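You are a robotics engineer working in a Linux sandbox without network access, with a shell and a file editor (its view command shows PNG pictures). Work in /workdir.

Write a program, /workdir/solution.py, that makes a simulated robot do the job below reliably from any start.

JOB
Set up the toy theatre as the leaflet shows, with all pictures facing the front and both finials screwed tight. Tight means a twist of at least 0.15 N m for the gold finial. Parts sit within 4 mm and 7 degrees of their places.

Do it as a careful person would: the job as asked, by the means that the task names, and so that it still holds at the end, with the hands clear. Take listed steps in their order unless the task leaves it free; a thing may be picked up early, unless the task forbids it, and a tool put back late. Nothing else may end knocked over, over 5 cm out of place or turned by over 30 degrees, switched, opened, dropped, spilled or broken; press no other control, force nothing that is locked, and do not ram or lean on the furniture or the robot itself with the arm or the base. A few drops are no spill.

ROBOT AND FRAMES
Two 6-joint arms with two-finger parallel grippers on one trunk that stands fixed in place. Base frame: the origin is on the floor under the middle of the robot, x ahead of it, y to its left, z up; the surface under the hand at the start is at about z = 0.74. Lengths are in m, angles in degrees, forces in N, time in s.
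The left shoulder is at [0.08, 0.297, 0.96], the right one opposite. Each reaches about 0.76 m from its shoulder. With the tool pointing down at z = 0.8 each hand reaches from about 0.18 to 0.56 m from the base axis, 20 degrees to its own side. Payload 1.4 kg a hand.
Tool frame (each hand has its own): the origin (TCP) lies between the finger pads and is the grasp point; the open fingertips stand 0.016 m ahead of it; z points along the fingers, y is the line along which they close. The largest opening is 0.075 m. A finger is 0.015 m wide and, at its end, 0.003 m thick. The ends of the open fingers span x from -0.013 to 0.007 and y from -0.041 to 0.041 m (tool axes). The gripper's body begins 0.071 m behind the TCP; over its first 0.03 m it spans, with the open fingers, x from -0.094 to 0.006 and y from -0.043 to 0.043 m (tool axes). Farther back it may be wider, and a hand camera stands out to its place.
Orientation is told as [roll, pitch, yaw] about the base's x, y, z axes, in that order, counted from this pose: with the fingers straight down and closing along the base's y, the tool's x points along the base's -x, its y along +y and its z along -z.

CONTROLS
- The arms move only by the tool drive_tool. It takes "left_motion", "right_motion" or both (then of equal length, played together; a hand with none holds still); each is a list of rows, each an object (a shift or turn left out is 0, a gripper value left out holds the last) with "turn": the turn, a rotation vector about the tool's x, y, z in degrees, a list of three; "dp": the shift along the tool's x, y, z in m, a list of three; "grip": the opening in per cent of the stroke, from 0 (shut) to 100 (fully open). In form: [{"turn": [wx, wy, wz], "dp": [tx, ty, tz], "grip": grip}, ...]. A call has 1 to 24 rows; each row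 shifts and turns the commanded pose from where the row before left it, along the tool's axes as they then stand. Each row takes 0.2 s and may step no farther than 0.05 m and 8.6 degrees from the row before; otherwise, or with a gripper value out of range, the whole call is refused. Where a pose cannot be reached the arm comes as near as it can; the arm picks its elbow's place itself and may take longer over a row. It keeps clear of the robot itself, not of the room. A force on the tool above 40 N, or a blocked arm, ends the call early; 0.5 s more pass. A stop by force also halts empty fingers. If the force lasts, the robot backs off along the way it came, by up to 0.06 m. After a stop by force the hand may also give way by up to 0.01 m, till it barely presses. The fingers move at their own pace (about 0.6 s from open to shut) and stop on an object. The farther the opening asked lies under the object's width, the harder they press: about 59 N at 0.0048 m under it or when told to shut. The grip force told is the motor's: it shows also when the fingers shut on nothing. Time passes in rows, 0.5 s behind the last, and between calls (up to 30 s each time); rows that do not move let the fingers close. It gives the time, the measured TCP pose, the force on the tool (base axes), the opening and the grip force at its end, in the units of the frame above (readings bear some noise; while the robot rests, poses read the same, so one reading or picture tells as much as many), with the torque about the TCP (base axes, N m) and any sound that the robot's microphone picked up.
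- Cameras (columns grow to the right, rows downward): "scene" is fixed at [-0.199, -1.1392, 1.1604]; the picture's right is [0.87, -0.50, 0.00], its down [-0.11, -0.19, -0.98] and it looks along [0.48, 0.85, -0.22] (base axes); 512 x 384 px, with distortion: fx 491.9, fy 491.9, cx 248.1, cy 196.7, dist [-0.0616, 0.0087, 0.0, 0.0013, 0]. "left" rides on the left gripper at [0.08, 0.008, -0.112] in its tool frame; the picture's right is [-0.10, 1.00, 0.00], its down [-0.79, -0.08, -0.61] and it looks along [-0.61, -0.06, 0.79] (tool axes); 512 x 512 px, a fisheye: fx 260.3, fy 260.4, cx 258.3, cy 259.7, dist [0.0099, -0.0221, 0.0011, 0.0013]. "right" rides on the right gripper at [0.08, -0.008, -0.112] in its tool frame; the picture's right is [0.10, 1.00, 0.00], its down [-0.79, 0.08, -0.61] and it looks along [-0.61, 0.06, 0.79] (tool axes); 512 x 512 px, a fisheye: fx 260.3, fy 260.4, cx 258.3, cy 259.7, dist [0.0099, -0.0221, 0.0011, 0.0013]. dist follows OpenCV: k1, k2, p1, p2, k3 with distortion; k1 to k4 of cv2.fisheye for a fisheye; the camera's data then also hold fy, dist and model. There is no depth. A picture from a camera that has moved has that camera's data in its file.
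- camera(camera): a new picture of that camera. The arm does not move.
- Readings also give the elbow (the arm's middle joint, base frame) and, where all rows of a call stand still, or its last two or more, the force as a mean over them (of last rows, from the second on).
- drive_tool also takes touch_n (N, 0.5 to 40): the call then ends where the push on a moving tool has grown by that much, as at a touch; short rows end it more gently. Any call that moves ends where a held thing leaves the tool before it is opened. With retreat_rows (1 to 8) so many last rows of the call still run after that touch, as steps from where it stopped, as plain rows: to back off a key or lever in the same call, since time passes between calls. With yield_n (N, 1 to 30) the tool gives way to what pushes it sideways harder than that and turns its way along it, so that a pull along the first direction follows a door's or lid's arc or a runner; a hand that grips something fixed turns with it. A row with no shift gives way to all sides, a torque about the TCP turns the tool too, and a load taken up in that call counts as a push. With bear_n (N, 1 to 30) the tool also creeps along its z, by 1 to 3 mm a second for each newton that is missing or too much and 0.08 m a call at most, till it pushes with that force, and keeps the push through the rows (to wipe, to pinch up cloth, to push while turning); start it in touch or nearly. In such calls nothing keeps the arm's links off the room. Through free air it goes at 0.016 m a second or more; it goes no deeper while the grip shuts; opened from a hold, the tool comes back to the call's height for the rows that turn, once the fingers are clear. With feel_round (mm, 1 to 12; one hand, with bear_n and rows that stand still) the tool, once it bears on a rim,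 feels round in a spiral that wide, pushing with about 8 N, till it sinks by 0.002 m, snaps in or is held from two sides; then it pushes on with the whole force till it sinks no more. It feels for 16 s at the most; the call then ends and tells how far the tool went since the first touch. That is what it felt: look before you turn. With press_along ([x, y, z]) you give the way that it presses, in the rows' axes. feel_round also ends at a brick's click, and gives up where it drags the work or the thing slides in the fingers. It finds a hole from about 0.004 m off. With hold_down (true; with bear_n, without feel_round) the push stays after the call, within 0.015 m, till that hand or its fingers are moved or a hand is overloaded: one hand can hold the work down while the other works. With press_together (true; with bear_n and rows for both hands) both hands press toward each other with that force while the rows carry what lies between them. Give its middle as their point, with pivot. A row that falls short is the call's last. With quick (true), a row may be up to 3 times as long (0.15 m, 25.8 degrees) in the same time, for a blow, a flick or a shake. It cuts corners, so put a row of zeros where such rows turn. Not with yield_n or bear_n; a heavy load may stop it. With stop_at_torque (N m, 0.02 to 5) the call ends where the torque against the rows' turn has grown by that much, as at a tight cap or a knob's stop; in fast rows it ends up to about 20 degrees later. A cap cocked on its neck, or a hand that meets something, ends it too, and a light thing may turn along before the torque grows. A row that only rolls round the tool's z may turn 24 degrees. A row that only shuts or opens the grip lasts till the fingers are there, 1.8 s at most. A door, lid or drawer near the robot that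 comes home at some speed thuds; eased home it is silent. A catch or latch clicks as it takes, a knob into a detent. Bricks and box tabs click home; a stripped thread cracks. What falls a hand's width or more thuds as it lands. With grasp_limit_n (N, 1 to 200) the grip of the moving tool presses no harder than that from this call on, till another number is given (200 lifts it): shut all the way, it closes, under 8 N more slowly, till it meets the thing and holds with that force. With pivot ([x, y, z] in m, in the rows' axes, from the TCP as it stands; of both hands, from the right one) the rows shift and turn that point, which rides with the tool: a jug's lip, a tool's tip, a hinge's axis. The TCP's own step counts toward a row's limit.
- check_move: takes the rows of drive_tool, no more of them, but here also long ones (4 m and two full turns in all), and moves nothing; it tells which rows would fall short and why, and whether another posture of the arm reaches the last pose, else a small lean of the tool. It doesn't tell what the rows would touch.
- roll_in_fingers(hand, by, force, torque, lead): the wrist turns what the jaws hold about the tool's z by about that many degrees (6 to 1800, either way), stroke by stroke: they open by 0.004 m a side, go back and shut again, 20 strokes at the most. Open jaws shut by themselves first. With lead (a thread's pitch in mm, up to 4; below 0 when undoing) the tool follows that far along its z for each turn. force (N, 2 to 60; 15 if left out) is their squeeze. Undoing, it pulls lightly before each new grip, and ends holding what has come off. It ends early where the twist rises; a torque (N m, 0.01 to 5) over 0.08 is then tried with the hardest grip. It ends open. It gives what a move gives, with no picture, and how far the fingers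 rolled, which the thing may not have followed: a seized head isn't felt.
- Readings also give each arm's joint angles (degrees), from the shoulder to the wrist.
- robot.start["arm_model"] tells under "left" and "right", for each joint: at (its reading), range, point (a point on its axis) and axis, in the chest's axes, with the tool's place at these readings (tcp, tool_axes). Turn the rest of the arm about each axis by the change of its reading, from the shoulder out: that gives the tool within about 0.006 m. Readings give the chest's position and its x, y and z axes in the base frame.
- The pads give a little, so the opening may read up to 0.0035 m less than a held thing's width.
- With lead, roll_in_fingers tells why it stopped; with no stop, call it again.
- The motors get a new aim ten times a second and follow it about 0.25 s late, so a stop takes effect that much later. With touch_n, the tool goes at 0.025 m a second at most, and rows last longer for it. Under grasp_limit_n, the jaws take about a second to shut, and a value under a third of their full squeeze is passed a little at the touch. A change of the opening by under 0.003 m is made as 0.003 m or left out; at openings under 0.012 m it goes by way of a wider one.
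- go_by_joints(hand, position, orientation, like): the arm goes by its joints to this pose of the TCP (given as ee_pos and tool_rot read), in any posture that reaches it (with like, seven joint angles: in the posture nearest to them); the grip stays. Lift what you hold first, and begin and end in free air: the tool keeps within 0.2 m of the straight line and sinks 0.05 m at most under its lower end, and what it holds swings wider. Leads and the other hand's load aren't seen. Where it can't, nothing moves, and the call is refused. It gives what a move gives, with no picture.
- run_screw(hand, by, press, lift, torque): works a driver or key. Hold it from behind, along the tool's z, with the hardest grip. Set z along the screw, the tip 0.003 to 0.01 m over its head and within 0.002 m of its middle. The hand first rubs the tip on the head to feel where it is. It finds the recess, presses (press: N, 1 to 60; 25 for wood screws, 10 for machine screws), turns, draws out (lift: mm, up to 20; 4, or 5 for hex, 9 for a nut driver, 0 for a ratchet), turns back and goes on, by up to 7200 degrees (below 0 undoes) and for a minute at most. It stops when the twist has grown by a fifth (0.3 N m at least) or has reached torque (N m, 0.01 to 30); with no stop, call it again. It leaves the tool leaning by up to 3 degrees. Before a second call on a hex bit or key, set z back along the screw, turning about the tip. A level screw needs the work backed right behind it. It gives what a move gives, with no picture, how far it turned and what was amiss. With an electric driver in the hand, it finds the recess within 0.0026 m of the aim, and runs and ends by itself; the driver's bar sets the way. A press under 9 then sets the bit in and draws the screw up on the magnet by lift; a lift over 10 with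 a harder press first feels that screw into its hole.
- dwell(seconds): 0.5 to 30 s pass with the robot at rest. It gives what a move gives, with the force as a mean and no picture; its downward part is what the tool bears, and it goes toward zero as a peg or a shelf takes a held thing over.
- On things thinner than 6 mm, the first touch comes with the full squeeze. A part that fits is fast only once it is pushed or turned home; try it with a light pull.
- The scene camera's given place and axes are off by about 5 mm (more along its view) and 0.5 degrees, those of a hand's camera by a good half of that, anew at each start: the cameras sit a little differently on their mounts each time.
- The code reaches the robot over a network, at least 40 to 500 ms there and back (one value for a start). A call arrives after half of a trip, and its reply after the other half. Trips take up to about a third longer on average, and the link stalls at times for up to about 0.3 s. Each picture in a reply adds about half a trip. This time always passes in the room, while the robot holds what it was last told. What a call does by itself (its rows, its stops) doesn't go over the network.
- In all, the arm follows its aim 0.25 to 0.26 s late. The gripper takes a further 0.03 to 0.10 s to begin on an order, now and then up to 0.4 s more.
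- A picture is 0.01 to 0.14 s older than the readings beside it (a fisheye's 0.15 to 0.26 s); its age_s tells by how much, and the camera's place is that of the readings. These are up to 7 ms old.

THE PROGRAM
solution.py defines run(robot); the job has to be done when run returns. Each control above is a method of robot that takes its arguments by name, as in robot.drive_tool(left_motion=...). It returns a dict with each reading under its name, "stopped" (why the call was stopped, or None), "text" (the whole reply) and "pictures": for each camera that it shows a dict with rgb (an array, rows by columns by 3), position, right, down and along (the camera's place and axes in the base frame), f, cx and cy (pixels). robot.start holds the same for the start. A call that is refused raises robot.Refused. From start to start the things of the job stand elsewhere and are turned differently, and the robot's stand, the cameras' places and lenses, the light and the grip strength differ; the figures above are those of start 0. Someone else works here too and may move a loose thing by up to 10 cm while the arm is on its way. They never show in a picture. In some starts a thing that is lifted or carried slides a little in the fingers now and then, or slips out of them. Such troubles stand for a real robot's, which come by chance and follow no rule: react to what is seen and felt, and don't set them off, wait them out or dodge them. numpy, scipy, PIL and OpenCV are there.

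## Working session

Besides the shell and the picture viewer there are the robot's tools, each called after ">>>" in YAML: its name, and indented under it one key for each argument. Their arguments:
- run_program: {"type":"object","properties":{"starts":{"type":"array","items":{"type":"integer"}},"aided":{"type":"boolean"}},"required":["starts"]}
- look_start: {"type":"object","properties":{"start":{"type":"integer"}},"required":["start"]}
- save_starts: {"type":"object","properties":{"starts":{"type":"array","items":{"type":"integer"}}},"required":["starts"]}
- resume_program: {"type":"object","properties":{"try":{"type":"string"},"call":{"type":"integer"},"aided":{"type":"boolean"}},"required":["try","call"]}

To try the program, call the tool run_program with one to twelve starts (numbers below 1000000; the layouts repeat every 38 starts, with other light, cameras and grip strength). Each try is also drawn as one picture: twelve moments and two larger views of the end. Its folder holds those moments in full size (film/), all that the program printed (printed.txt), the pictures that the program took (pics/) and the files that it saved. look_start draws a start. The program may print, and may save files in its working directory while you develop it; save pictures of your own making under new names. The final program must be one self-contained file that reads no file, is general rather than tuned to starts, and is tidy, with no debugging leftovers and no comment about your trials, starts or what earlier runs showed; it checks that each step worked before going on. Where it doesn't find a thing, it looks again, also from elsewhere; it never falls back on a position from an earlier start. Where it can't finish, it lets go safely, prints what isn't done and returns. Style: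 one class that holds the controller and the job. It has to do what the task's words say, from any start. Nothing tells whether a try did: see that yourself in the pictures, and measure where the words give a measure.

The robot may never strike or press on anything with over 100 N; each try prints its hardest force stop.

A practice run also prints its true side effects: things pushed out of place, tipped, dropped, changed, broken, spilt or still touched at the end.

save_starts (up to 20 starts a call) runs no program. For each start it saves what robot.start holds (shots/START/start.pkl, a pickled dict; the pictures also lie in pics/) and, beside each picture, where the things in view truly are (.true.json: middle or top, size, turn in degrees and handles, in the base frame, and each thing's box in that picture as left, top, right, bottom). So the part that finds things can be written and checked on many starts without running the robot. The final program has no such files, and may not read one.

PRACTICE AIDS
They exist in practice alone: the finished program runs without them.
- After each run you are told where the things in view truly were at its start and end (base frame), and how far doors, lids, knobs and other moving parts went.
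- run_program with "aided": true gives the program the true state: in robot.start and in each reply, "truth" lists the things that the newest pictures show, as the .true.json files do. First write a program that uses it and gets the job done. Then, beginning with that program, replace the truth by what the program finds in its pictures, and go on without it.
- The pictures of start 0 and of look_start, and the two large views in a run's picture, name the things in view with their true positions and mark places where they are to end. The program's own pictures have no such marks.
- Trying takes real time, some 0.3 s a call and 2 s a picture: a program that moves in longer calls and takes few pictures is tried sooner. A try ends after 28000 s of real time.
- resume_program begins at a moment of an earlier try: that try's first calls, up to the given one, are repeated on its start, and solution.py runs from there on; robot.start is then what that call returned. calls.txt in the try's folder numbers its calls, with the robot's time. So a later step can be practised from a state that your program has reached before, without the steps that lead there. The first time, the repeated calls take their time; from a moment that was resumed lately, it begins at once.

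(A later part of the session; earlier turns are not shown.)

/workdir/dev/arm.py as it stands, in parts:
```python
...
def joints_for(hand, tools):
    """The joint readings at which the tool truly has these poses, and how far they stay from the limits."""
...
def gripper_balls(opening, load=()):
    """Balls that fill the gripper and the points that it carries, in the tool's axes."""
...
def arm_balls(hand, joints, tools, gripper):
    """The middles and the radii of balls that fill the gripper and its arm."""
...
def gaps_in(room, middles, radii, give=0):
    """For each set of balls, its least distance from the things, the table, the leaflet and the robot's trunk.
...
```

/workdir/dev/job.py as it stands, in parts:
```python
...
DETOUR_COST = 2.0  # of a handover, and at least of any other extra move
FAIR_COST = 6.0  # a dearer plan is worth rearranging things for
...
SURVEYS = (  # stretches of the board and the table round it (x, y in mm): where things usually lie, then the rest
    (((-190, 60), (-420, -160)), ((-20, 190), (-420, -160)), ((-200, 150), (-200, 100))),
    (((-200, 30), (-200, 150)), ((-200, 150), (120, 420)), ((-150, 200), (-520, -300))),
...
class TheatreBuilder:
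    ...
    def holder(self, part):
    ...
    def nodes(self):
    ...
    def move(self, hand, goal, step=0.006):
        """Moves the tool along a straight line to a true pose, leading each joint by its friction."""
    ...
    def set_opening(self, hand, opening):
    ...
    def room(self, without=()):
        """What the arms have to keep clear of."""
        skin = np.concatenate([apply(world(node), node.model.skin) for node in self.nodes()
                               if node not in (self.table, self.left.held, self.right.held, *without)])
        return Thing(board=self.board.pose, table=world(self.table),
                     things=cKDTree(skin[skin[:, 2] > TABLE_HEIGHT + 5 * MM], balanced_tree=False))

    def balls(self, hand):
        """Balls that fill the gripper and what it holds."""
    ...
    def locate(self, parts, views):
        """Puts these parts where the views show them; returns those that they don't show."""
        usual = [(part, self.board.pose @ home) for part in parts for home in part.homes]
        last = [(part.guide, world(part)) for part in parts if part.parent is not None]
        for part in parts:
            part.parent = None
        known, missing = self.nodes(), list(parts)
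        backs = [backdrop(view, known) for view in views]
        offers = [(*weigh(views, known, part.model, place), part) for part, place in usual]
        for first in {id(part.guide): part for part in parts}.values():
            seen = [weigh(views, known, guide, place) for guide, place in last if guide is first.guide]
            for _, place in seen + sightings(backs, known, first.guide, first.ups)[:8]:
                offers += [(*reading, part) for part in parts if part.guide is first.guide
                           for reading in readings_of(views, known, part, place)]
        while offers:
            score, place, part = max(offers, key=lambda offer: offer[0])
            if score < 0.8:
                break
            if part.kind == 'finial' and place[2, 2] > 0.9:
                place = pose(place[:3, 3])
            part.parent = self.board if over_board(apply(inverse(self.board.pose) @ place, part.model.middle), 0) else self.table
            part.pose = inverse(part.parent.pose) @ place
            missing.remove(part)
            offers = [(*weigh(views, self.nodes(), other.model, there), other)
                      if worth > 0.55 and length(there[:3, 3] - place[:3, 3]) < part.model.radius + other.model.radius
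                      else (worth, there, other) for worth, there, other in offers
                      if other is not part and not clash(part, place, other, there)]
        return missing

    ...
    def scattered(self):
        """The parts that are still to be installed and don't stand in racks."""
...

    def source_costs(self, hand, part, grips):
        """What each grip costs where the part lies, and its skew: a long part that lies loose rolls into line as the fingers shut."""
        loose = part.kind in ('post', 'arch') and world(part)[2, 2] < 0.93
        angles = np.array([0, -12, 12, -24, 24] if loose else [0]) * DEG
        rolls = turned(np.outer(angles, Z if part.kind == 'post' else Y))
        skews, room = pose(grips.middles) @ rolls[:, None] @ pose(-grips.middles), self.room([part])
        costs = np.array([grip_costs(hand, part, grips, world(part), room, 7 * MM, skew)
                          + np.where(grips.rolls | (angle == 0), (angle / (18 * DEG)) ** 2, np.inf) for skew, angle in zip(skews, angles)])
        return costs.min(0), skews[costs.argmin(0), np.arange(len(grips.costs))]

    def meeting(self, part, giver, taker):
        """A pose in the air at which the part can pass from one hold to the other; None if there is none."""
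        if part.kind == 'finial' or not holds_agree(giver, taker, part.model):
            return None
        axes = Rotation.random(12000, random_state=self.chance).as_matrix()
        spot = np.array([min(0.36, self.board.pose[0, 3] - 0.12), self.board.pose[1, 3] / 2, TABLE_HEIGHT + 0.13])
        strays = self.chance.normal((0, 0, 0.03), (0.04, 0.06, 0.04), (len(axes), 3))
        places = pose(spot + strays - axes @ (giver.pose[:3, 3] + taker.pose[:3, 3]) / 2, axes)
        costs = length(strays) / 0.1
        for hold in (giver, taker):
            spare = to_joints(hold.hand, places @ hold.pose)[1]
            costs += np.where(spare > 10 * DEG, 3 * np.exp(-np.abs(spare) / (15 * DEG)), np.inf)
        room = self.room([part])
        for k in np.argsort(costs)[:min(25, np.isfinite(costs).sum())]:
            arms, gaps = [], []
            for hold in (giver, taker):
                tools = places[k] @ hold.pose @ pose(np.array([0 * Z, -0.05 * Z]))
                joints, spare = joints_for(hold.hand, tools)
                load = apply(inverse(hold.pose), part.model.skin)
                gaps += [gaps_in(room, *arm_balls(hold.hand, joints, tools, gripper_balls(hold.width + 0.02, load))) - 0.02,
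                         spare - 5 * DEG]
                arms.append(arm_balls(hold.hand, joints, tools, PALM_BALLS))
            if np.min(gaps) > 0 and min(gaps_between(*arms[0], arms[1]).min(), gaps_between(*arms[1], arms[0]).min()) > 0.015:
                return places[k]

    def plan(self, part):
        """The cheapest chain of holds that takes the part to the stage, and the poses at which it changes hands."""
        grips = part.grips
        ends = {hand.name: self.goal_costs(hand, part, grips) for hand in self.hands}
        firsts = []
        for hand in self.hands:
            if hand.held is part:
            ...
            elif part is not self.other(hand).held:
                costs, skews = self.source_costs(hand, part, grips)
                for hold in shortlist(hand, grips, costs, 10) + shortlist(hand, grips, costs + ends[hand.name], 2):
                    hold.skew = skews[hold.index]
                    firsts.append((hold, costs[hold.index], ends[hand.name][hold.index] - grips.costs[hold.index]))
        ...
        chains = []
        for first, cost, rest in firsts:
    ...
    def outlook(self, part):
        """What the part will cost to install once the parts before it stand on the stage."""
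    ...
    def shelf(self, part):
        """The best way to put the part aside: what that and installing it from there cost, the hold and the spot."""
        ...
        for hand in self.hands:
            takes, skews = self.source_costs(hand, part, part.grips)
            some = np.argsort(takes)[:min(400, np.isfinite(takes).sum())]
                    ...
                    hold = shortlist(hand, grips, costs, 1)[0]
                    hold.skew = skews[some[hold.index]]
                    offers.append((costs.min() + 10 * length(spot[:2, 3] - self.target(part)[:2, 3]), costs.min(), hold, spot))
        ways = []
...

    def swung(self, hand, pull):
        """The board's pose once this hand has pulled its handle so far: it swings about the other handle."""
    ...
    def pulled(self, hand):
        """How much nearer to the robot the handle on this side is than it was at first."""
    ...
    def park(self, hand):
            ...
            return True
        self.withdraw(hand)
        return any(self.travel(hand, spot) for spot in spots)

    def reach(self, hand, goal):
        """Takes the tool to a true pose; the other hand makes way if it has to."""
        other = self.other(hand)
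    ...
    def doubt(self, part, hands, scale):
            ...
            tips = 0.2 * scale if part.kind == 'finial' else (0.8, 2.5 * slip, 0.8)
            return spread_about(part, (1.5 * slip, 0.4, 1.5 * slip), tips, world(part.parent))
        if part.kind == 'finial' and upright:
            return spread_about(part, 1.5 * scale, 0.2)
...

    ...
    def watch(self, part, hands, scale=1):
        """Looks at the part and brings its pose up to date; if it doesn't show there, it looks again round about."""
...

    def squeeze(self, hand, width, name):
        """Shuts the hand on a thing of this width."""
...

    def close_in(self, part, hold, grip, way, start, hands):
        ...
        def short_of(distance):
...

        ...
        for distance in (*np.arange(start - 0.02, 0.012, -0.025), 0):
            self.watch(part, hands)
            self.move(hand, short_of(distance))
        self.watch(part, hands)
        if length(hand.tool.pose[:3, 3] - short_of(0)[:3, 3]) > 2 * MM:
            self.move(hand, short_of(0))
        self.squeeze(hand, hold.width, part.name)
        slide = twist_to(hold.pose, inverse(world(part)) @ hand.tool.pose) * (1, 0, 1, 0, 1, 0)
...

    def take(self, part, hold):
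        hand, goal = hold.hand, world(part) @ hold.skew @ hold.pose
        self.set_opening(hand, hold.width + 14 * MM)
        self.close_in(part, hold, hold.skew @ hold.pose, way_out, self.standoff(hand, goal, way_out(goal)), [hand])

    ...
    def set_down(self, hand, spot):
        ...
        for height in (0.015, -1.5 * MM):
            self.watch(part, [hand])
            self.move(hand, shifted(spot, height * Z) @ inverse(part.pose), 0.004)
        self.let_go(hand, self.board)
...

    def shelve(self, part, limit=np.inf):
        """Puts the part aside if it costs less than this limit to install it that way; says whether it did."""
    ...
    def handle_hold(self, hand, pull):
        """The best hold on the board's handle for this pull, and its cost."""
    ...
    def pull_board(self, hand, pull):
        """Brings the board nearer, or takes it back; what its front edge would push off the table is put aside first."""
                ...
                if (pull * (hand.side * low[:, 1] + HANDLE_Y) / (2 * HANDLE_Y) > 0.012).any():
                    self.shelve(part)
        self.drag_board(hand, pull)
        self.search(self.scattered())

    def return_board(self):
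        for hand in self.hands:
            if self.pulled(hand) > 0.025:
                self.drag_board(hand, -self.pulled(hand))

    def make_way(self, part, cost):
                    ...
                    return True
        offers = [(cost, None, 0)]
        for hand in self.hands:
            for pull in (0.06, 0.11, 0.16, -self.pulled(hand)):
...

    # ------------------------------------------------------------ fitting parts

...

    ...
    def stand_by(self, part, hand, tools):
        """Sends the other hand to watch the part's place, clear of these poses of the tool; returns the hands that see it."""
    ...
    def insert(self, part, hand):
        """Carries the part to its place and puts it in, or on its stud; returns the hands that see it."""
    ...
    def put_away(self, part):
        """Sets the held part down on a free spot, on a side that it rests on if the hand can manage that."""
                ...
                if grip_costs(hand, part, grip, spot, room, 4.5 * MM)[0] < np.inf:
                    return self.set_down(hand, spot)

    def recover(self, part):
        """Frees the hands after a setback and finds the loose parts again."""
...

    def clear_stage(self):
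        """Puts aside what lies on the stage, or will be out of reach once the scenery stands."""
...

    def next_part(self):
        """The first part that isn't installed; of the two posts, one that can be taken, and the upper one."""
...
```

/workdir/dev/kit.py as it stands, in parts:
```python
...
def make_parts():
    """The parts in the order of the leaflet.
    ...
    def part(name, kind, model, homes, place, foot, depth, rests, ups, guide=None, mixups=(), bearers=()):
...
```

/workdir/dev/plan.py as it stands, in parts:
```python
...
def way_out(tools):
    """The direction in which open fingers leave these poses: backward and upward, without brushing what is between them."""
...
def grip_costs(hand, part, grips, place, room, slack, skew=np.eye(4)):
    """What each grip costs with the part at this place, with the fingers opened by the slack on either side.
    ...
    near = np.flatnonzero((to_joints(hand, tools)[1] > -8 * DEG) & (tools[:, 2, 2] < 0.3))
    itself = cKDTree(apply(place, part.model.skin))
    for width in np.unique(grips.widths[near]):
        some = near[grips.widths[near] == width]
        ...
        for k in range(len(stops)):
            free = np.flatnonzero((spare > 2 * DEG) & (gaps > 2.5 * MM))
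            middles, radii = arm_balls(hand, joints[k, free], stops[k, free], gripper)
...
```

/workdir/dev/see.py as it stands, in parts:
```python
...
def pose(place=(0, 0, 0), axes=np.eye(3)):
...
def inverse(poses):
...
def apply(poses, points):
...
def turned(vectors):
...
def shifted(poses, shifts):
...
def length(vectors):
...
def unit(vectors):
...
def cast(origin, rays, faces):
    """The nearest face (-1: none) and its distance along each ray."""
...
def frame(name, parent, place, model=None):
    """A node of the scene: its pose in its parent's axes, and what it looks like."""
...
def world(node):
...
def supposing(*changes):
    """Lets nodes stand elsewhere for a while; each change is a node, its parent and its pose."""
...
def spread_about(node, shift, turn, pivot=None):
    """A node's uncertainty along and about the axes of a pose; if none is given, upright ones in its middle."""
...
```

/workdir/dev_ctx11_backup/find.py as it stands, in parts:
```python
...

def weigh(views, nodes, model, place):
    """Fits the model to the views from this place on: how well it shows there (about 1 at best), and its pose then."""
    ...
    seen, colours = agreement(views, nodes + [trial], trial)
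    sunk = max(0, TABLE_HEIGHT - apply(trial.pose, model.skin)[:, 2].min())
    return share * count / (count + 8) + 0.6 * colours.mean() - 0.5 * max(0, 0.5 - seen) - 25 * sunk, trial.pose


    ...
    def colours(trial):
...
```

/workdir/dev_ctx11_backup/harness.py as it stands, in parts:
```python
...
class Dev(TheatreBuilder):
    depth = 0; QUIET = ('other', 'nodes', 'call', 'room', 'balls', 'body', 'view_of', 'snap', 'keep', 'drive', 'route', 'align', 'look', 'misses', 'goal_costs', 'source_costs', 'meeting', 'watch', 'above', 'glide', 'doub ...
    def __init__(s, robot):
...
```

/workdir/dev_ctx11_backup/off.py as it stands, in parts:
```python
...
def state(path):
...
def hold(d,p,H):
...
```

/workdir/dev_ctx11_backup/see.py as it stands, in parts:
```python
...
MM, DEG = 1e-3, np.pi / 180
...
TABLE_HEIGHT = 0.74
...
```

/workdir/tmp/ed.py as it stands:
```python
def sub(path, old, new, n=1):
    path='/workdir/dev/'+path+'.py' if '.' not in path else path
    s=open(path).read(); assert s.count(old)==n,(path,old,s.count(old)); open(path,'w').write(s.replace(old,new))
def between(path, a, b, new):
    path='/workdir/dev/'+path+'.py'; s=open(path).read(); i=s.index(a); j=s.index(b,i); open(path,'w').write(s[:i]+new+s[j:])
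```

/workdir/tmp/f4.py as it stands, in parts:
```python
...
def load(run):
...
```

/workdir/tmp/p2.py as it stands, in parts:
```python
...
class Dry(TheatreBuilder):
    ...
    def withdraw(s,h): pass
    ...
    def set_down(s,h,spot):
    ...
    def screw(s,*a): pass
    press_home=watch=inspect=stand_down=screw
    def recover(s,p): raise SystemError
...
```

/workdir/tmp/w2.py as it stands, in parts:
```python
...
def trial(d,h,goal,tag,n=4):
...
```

```bash
cd /workdir && cat > tmp/e8.py <<'EOF'
from ed import *
# roll of a post that is held by its stud
sub('job',"""            return spread_about(part, (1.5 * slip, 0.4, 1.5 * slip), tips, world(part.parent))
""","""            roll = 4 * scale * (part.kind == 'post' and self.holder(part).width < 7 * MM)
            return np.c_[spread_about(part, (1.5 * slip, 0.4, 1.5 * slip), tips, world(part.parent)),
                         spread_about(part, 0, roll, world(part))[:, 5]]
""")
sub('job',"""        self.watch(part, [hand])
        hands = self.stand_by(""","""        self.glance(hand)
        hands = self.stand_by(""")
sub('job',"""            self.watch(part, [hand])
            self.move(hand, shifted(spot, height * Z)""","""            self.glance(hand)
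            self.move(hand, shifted(spot, height * Z)""")
sub('job','''    def squeeze(self, hand, width, name):''','''    def glance(self, hand):
        """Looks with the hand's own camera at its load, which the fingers may hide from it."""
        with suppress(RuntimeError):
            self.watch(hand.held, [hand])

    def squeeze(self, hand, width, name):''')
# tight slack
between('job',"    def source_costs(self, hand, part, grips):","    def meeting(",'''    def source_costs(self, hand, part, grips):
        """What each grip costs where the part lies, and the best approach to it: the fingers' slack and their skew.

        A long part that lies loose rolls into line as skewed fingers shut."""
        loose = part.kind in ('post', 'arch') and world(part)[2, 2] < 0.93
        ways = [(7 * MM, 0, 0), (3.5 * MM, 0, 2)] + [(7 * MM, angle * DEG, (angle / 18) ** 2) for angle in (-12, 12, -24, 24) if loose]
        slacks, angles, _ = np.transpose(ways)
        rolls = turned(np.outer(angles, Z if part.kind == 'post' else Y))
        skews, room = pose(grips.middles) @ rolls[:, None] @ pose(-grips.middles), self.room([part])
        costs = np.array([grip_costs(hand, part, grips, world(part), room, slack, skew) + np.where(grips.rolls | (angle == 0), extra, np.inf)
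                          for skew, (slack, angle, extra) in zip(skews, ways)])
        return costs.min(0), [(slacks[way], skews[way, k]) for k, way in enumerate(costs.argmin(0))]

''')
sub('job',"costs, skews = self.source_costs(hand, part, grips)","costs, approaches = self.source_costs(hand, part, grips)")
sub('job',"hold.skew = skews[hold.index]","hold.slack, hold.skew = approaches[hold.index]")
sub('job',"takes, skews = self.source_costs(hand, part, part.grips)","takes, approaches = self.source_costs(hand, part, part.grips)")
sub('job',"hold.skew = skews[some[hold.index]]","hold.slack, hold.skew = approaches[some[hold.index]]")
sub('job',"self.set_opening(hand, hold.width + 14 * MM)","self.set_opening(hand, hold.width + 2 * hold.slack)")
# is the hold still free?
sub('job',"""            self.watch(part, hands)
            self.move(hand, short_of(distance))
""","""            self.watch(part, hands)
            goal = short_of(0)[None]
            if gaps_in(self.room([part]), *arm_balls(hand, joints_for(hand, goal)[0], goal, self.balls(hand)), 9 * MM)[0] < -0.5 * MM:
                raise RuntimeError(f'the fingers have no room at the {part.name}')
            self.move(hand, short_of(distance))
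""")
# ghosts
sub('job','''        """What the arms have to keep clear of."""
        skin = np.concatenate([apply(world(node), node.model.skin) for node in self.nodes()
                               if node not in (self.table, self.left.held, self.right.held, *without)])
''','''        """What the arms have to keep clear of; a cutout that is lost may still stand in its rack."""
        lost = [frame(part.name, self.board, part.homes[0], part.model) for part in self.parts
                if part.kind == 'cutout' and part.parent is None]
        skin = np.concatenate([apply(world(node), node.model.skin) for node in self.nodes() + lost
                               if not any(node is other for other in (self.table, self.left.held, self.right.held, *without))])
''')
sub('job',"            if self.pulled(hand) > 0.025:\n","            if self.pulled(hand) > 0.025 and not hand.held:\n")
# hovering, threshold
sub('find','''def weigh(views, nodes, model, place):''','''def hover(nodes, points):
    """How far the points would have to sink to meet any of the nodes."""
    origin = points.mean(0) + 2 * Z
    depths = cast(origin, unit(points - origin), np.concatenate([apply(world(node), node.model.faces) for node in nodes]))[1]
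    return (depths - length(points - origin)).min()


def weigh(views, nodes, model, place):''')
sub('find','''    sunk = max(0, TABLE_HEIGHT - apply(trial.pose, model.skin)[:, 2].min())
    return share * count / (count + 8) + 0.6 * colours.mean() - 0.5 * max(0, 0.5 - seen) - 25 * sunk, trial.pose
''','''    skin = apply(trial.pose, model.skin)
    unlikely = 25 * max(0, TABLE_HEIGHT - skin[:, 2].min()) + 20 * np.clip(hover(nodes, skin[::5]) - 3 * MM, 0, 0.01)
    return share * count / (count + 8) + 0.6 * colours.mean() - 0.5 * max(0, 0.5 - seen) - unlikely, trial.pose
''')
EOF
PYTHONPATH=tmp python tmp/e8.py && cat > tmp/w5.py <<'EOF'
# locate again offline:  w5.py RUN/views_N.pkl [names..]
import sys,pickle; sys.path.insert(0,'/workdir/dev')
from off import *
import __main__; __main__.Thing=Thing
F={p.name:p for p in make_parts()}
f=sys.argv[1]; parts,views,nodes=pickle.load(open('runs/'+f,'rb'))
d=TheatreBuilder.__new__(TheatreBuilder); d.board,d.stage,d.table=nodes[:3]
d.parts=nodes[3:]+[p for p in parts if not any(p is n for n in nodes)]
for n in d.parts: n.model=F[n.name].model; n.guide=F[n.name].guide
if sys.argv[2:]: parts=[p for p in d.parts if p.name in sys.argv[2:]]
before={p.name:world(p) for p in parts if p.parent is not None}
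import os
if os.environ.get('FORGET'):
    for p in parts: p.parent=None
t=time.time(); miss=d.locate(parts,views)
for p in parts:
    if any(p is m for m in miss): print(f,p.name,'MISSING'); continue
    rest=[n for n in d.nodes() if n is not p]
    print(f,p.name,apply(inverse(d.table.pose)@world(p),p.model.middle)*1e3,'was',apply(inverse(d.table.pose)@before[p.name],p.model.middle)*1e3 if p.name in before else None,'score %.2f'%weigh(views,rest,p.model,world(p))[0],'hover %.1f'%(1e3*hover(rest,apply(world(p),p.model.skin[::5]))),f'{time.time()-t:.0f}s')
EOF
grep locate runs/035_start82/log.txt | head -3 | cut -c1-250; python tmp/w5.py 035_start82/views_009.pkl & python tmp/w5.py 035_start91/views_217.pkl; wait
```

```text
  #9 locate 3 views 137s left post [104.1 -30.5   0.8] right post [ -99.6 -357.5   -8.5] arch [ -24.6 -171.2   10.7] right finial [-119.9 -235.6   -2.1] left finial [-120.1 -315.    -1.9]
  #27 locate 3 views 43s left post [111.1 -35.7 -10.5] right post [ -99.6 -356.8   -8. ] arch [ -24.7 -170.6   10.3] right finial [-120.5 -235.3   -2.5] left finial [-120.3 -313.6   -1.8]
  #352 locate 4 views 37s left post [110.4 -34.3  -8.9] arch [ -25.4 -170.2   10.4] right finial [-120.5 -235.5   -3.3] left finial [-120.5 -313.4   -3.3]
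035_start82/views_009.pkl left post [104.1 -30.5   0.8] was [  75.  -242.8   64.5] score 1.13 hover -6.9 93s
035_start82/views_009.pkl right post [ -99.6 -357.5   -8.5] was [  75.  -307.2   64.5] score 1.10 hover 0.8 94s
035_start82/views_009.pkl arch [ -24.6 -171.2   10.7] was [ -25.  -170.    10.5] score 1.18 hover -13.5 94s
035_start82/views_009.pkl right finial [-119.9 -235.6   -2.1] was None score 1.21 hover 2.9 95s
035_start82/views_009.pkl left finial [-120.1 -315.    -1.9] was None score 1.18 hover 3.1 95s
035_start91/views_217.pkl night sky [ 89.1 250.   51.6] was None score 0.90 hover -9.5 113s
035_start91/views_217.pkl left post [-166.7 -122.4   -8.6] was [-167.  -122.7   -8.8] score 1.09 hover -0.4 113s
035_start91/views_217.pkl right post [  -4.1 -372.     6.7] was [  -4.1 -371.1    8. ] score 1.00 hover -2.0 114s
035_start91/views_217.pkl arch [ -24.9 -170.3   10.1] was [ -25.  -170.9   10.6] score 1.15 hover -13.6 114s
035_start91/views_217.pkl right finial [-106.4 -312.9   -3.3] was [-106.3 -313.2   -3.2] score 1.23 hover 1.7 114s
035_start91/views_217.pkl left finial [-120.4 -235.5   -3.7] was [-120.5 -236.3   -3. ] score 1.21 hover 1.3 114s
```

```bash
cd /workdir && cat > tmp/e9.py <<'EOF'
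from ed import *
sub('job',"((-20, 190), (-420, -160)), ((-200, 150), (-200, 100))),","((-20, 190), (-420, -160)), ((-200, 60), (-200, 100)), ((-20, 170), (-200, 100))),")
sub('job',"if score < 0.8:","if score < 0.75:")
EOF
PYTHONPATH=tmp python tmp/e9.py; cat > tmp/w6.py <<'EOF'
import sys; sys.path.insert(0,'/workdir/dev')
from off import *
import __main__; __main__.Thing=Thing
d=state('035_start82/state_027.pkl'); p=d.P['left post']
x=apply(inverse(world(d.stage))@world(p),[(0,0,0),(0,0,165*MM),(0,0,80*MM),(-6*MM,-30*MM,130*MM)])*1e3; print(x)
for h in d.hands:
    t=time.time(); c,a=d.source_costs(h,p,p.grips); print(f'{time.time()-t:.1f}s')
    for w in np.unique(p.grips.widths):
        s=np.flatnonzero((p.grips.widths==w)&np.isfinite(c))
        if len(s): k=s[c[s].argmin()]; print(h.name,round(w*1e3),len(s),round(c[k],1),a[k][0],(world(p)@p.grips.poses[k])[:3,2].round(2))
t=time.time(); print('outlook',d.outlook(p),f'{time.time()-t:.0f}s')
t=time.time(); c,H,spot=d.shelf(p); print('shelf',c,H and (H.hand.name,H.width,H.slack),spot is not None and (inverse(d.board.pose)@spot)[:3,3]*1e3,f'{time.time()-t:.0f}s')
EOF
python tmp/w6.py
```

```text
[[ 101.7   47.6  -11.2]
 [  95.1 -117.3  -12.1]
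 [  98.5  -32.4  -11.6]
 [ 126.9  -83.5  -15.2]]
0.4s
0.9s
outlook inf 2s
shelf inf None False 3s
```

```bash
cd /workdir && cat > tmp/w6.py <<'EOF'
import sys; sys.path.insert(0,'/workdir/dev')
from off import *
import __main__; __main__.Thing=Thing
d=state(sys.argv[1]); p=d.P['left post']; print(p.parent.name, d.board.pose[:3,3])
for H in d.hands:
  for pull in (0.06,0.11,0.16):
    with supposing((d.board,None,d.swung(H,pull))):
        out=[]
        for h in d.hands:
            c,a=d.source_costs(h,p,p.grips)
            for w in np.unique(p.grips.widths):
                s=np.flatnonzero((p.grips.widths==w)&np.isfinite(c))
                if len(s): k=s[c[s].argmin()]; out+=[f'{h.name[0]}{round(w*1e3)} n{len(s)} c{c[k]:.1f} s{a[k][0]*1e3:.1f}']
        t=time.time(); c,G,spot=d.shelf(p); print(H.name,pull,out,'shelf %.1f'%c,G and (G.hand.name,G.width,G.slack),f'{time.time()-t:.0f}s',flush=True)
EOF
python tmp/w6.py 035_start82/state_027.pkl
```

```text
board [ 0.5 -0.1  0.8]
left 0.06 ['r10 n1 c5.8 s3.5'] shelf 9.1 ('right', np.float64(0.0096), np.float64(0.0035)) 14s
left 0.11 ['r10 n1 c5.3 s3.5'] shelf 8.6 ('right', np.float64(0.0096), np.float64(0.0035)) 16s
left 0.16 ['r10 n1 c5.3 s3.5'] shelf 8.5 ('right', np.float64(0.0096), np.float64(0.0035)) 14s
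right 0.06 ['r10 n1 c6.2 s3.5'] shelf 9.5 ('right', np.float64(0.0096), np.float64(0.0035)) 12s
right 0.11 ['r10 n1 c5.4 s3.5'] shelf 8.7 ('right', np.float64(0.0096), np.float64(0.0035)) 12s
right 0.16 ['r10 n1 c5.3 s3.5'] shelf 8.5 ('right', np.float64(0.0096), np.float64(0.0035)) 12s
```

```bash
cd /workdir && cat > tmp/w7.py <<'EOF'
import sys; sys.path.insert(0,'/workdir/dev')
from off import *
import __main__; __main__.Thing=Thing
d=state(sys.argv[1]); p=d.P['left post']; g=p.grips
print('post axes',world(p)[:3,:3].round(2).tolist())
d.board.pose=d.swung(d.right,0.11); room=d.room([p]); it=cKDTree(apply(world(p),p.model.skin))
for h in d.hands:
  for w,slack in ((9.6,3.5),(9.6,5),(6,3.5),(16,2)):
    T=world(p)@g.poses; s=np.flatnonzero((np.abs(g.widths-w*MM)<1e-5)&(T[:,2,2]<-0.4)&(np.abs(T[:,2,1])<0.3))
    for k in s:
        out=way_out(T[k]); st=np.array([shifted(T[k],x) for x in (0,0.016*out,0.04*out,0.025*Z)]); J,sp=joints_for(h,st)
        if sp.min()<0: continue
        m,r=arm_balls(h,J,st,gripper_balls((w+2*slack)*MM)); G=gaps_in(room,m,r,4*MM)
        if G.min()>0.5*MM: print(h.name[0],w,slack,'at',(g.middles[k]*1e3),'z',T[k][:3,2].round(2).tolist(),'x',T[k][1,0].round(1),'spare %.0f'%(sp.min()/DEG),'gaps',G*1e3,'part',(it.query(m[:3])[0]-r).min(1)*1e3)
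EOF
python tmp/w7.py 035_start82/state_027.pkl | cut -c1-150 | head -50
```

```text
post axes [[-0.09, -0.99, -0.07], [0.0, 0.07, -1.0], [1.0, -0.09, -0.01]]
r 9.6 3.5 at [0.  0.  3.5] z [0.14, 0.24, -0.96] x -0.9 spare 39 gaps [ 2.   4.4 23.5 11.4] part [ 1.   4.4 27.6]
r 9.6 3.5 at [0.  0.  3.5] z [0.09, -0.01, -1.0] x -1.0 spare 16 gaps [ 2.8  4.8 14.9 11.8] part [ 2.4  6.4 29.4]
r 9.6 5 at [0.  0.  3.5] z [0.14, 0.24, -0.96] x -0.9 spare 39 gaps [ 0.6  2.9 23.2 10.4] part [ 2.2  4.9 27.7]
r 9.6 5 at [0.  0.  3.5] z [0.09, -0.01, -1.0] x -1.0 spare 16 gaps [ 1.5  3.4 14.9 11.3] part [ 3.2  6.8 29.5]
r 6 3.5 at [  0.    0.  156.5] z [0.03, 0.72, -0.69] x -0.7 spare 31 gaps [ 0.7  3.6 24.1  8.3] part [ 2.9  7.6 29.3]
r 6 3.5 at [  0.    0.  156.5] z [-0.04, 0.52, -0.85] x -0.8 spare 31 gaps [ 1.   3.6 24.5  8.9] part [ 1.6  8.9 30.8]
r 6 3.5 at [  0.    0.  156.5] z [-0.17, 0.04, -0.98] x 1.0 spare 16 gaps [ 1.   4.5 25.  10.7] part [ 3.   5.4 26.9]
r 6 3.5 at [  0.    0.  156.5] z [-0.22, -0.21, -0.95] x 1.0 spare 10 gaps [ 1.2  4.3 25.   9.8] part [ 2.   3.3 24.8]
r 6 3.5 at [  0.    0.  156.5] z [-0.11, 0.29, -0.95] x 0.9 spare 22 gaps [ 0.8  3.9 25.   9.4] part [ 3.   7.6 29.2]
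r 6 3.5 at [  0.    0.  156.5] z [-0.22, -0.21, -0.95] x 1.0 spare 10 gaps [ 1.2  4.3 25.   9.8] part [ 2.   3.3 24.8]
r 6 3.5 at [  0.    0.  156.5] z [-0.17, 0.04, -0.98] x 1.0 spare 16 gaps [ 1.   4.5 25.  10.7] part [ 3.   5.4 26.9]
r 6 3.5 at [  0.    0.  156.5] z [-0.11, 0.29, -0.95] x 0.9 spare 22 gaps [ 0.8  3.9 25.   9.4] part [ 3.   7.6 29.2]
r 6 3.5 at [  0.    0.  156.5] z [-0.04, 0.52, -0.85] x -0.8 spare 31 gaps [ 1.   3.6 24.5  8.9] part [ 1.6  8.9 30.8]
r 6 3.5 at [  0.    0.  156.5] z [0.03, 0.72, -0.69] x -0.7 spare 31 gaps [ 0.7  3.6 24.1  8.3] part [ 2.9  7.6 29.3]
```

```bash
cd /workdir && cat > tmp/e10.py <<'EOF'
from ed import *
sub('job',"(3.5 * MM, 0, 2)]","(3 * MM, 0, 2)]")
sub('plan',"    itself = cKDTree(apply(place, part.model.skin))\n","    itself, margin = cKDTree(apply(place, part.model.skin)), min(2.5 * MM, slack - 2 * MM)\n")
sub('plan',"(gaps > 2.5 * MM)","(gaps > margin)",2)
between('job',"        offers = [(cost, None, 0)]\n","    # ------------------------------------------------------------ fitting parts",'''        return self.swing_board(cost, lambda: self.plan(part)[0])

    def swing_board(self, cost, reckon):
        """Swings the board if a cost, reckoned anew for that, then comes clearly down; says whether it did."""
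        offers = [(cost, None, 0)]
        for hand in self.hands:
            for pull in (0.06, 0.11, 0.16, -self.pulled(hand)):
                if abs(pull) > 0.04 and sum(map(self.pulled, self.hands)) + pull < 0.24:
                    with supposing((self.board, None, self.swung(hand, pull))):
                        then = reckon()
                    offers.append((then + DETOUR_COST + 15 * max(pull, 0) + 0.3 * self.handle_hold(hand, pull)[0], hand, pull))
        _, hand, pull = min(offers, key=lambda offer: offer[0])
        if hand:
            self.pull_board(hand, pull)
        return hand is not None

''')
sub('job',"""                    self.shelve(part)

    def next_part""","""                    while not self.shelve(part) and self.swing_board(np.inf, lambda: self.shelf(part)[0]) and part.parent:
                        pass

    def next_part""")
EOF
PYTHONPATH=tmp python tmp/e10.py; sed -i 's/for pull in (0.06,0.11,0.16)/for pull in (0,0.06,0.11)/' tmp/w6.py; python tmp/w6.py 035_start82/state_027.pkl
```

```text
board [ 0.5 -0.1  0.8]
left 0 ['r10 n1 c5.8 s3.0'] shelf 9.2 ('right', np.float64(0.0096), np.float64(0.003)) 10s
left 0.06 ['r6 n4 c7.4 s3.0', 'r10 n2 c5.4 s3.0'] shelf 8.7 ('right', np.float64(0.0096), np.float64(0.003)) 11s
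left 0.11 ['r6 n8 c6.3 s3.0', 'r10 n2 c5.1 s3.0'] shelf 8.4 ('right', np.float64(0.0096), np.float64(0.003)) 12s
right 0 ['r10 n1 c5.8 s3.0'] shelf 9.2 ('right', np.float64(0.0096), np.float64(0.003)) 11s
right 0.06 ['r6 n10 c6.0 s3.0', 'r10 n2 c5.4 s3.0'] shelf 8.7 ('right', np.float64(0.0096), np.float64(0.003)) 11s
right 0.11 ['r6 n10 c6.0 s3.0', 'r10 n2 c5.3 s3.0'] shelf 8.5 ('right', np.float64(0.0096), np.float64(0.003)) 12s
```

```bash
cd /workdir && cat > tmp/e11.py <<'EOF'
from ed import *
between('job',"    def clear_stage(self):","    def next_part(self):",'''    def misplaced(self, part):
        """Whether the part lies on the stage, or will be out of reach once the scenery stands."""
        x, y, _ = apply(inverse(world(self.stage)) @ world(part), part.model.skin).T
        behind = part.kind != 'finial' and ((x > 0) & (np.abs(y) < 0.2)).any()
        return ((np.abs(x) < 0.08) & (np.abs(y) < 0.11)).any() or behind and self.outlook(part) > 2 * FAIR_COST

    def clear_stage(self):
        for part in self.scattered():
            if part.parent is not None and self.misplaced(part) and not self.shelve(part):
                if self.swing_board(np.inf, lambda: self.shelf(part)[0]) and part.parent is not None:
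                    self.shelve(part)

''')
sub('job',"""                    return self.set_down(hand, spot)
""","""                    return self.set_down(hand, spot)
        raise RuntimeError(f'there is no place to put the {part.name} down')
""")
sub('job',"""            self.withdraw(hand)
        if not (part and self.holder(part)):
""","""            self.withdraw(hand)
            if hand.held and hand.held is not part:
                self.put_away(hand.held)
        if not (part and self.holder(part)):
""")
EOF
PYTHONPATH=tmp python tmp/e11.py; sed -i "s/'prepare', 'assemble')/'prepare', 'assemble', 'glance', 'misplaced')/" dev/harness.py; sed -i 's/press_home=watch=inspect=stand_down=screw/press_home=watch=inspect=stand_down=move=let_go=screw\n    def seated(s,p): return p.parent is s.stage/' tmp/p2.py; python tmp/p2.py 7 33 & python tmp/p2.py 29 37; wait; python build.py dev
```

```text
The theatre is set up.
29 [42. -8.]  | fl 1.7 | cr 0.4 | pi 0.5 | oa 0.2 | to 0.3 | mo 1.4 | ni 1.3 | rpo 3.8r16>l16 | lpo 5.9r16>l16>r16 | aar 0.5r24 | rfi 2.0r24 | lfi 2.7r24 30s
The theatre is set up.
7 [37.  2.]  | fl 1.4 | cr 0.1 | pi 0.3 | oa 0.1 | to 0.3 | mo 1.3 | ni 0.6 | lpo 0.5r16 | rpo 2.5r16>l16 | aar 0.4r24 | rfi 2.0r24 | lfi 3.8l24 40s
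The theatre is set up.
33 [42.  2.]  | fl 1.4 | cr 0.1 | pi 0.5 | oa 0.2 | to 0.4 | mo 1.4 | ni 1.3 | rpo 4.2r10>l16 | lpo 3.4r6 | aar 0.5r24 | rfi 2.0r24 | lfi 4.7r24 28s
The theatre is set up.
37 [47. -3.]  [shelve left post l [-128.    5.]] | fl 1.7 | cr 0.4 | pi 1.2 | oa 0.3 | to 0.6 | mo 1.9 | ni 5.4 | lpo 2.8r16>l16 | rpo 3.6r16>l16 | aar 0.6r24 | rfi 2.0r24 | lfi 4.5r24 40s
```

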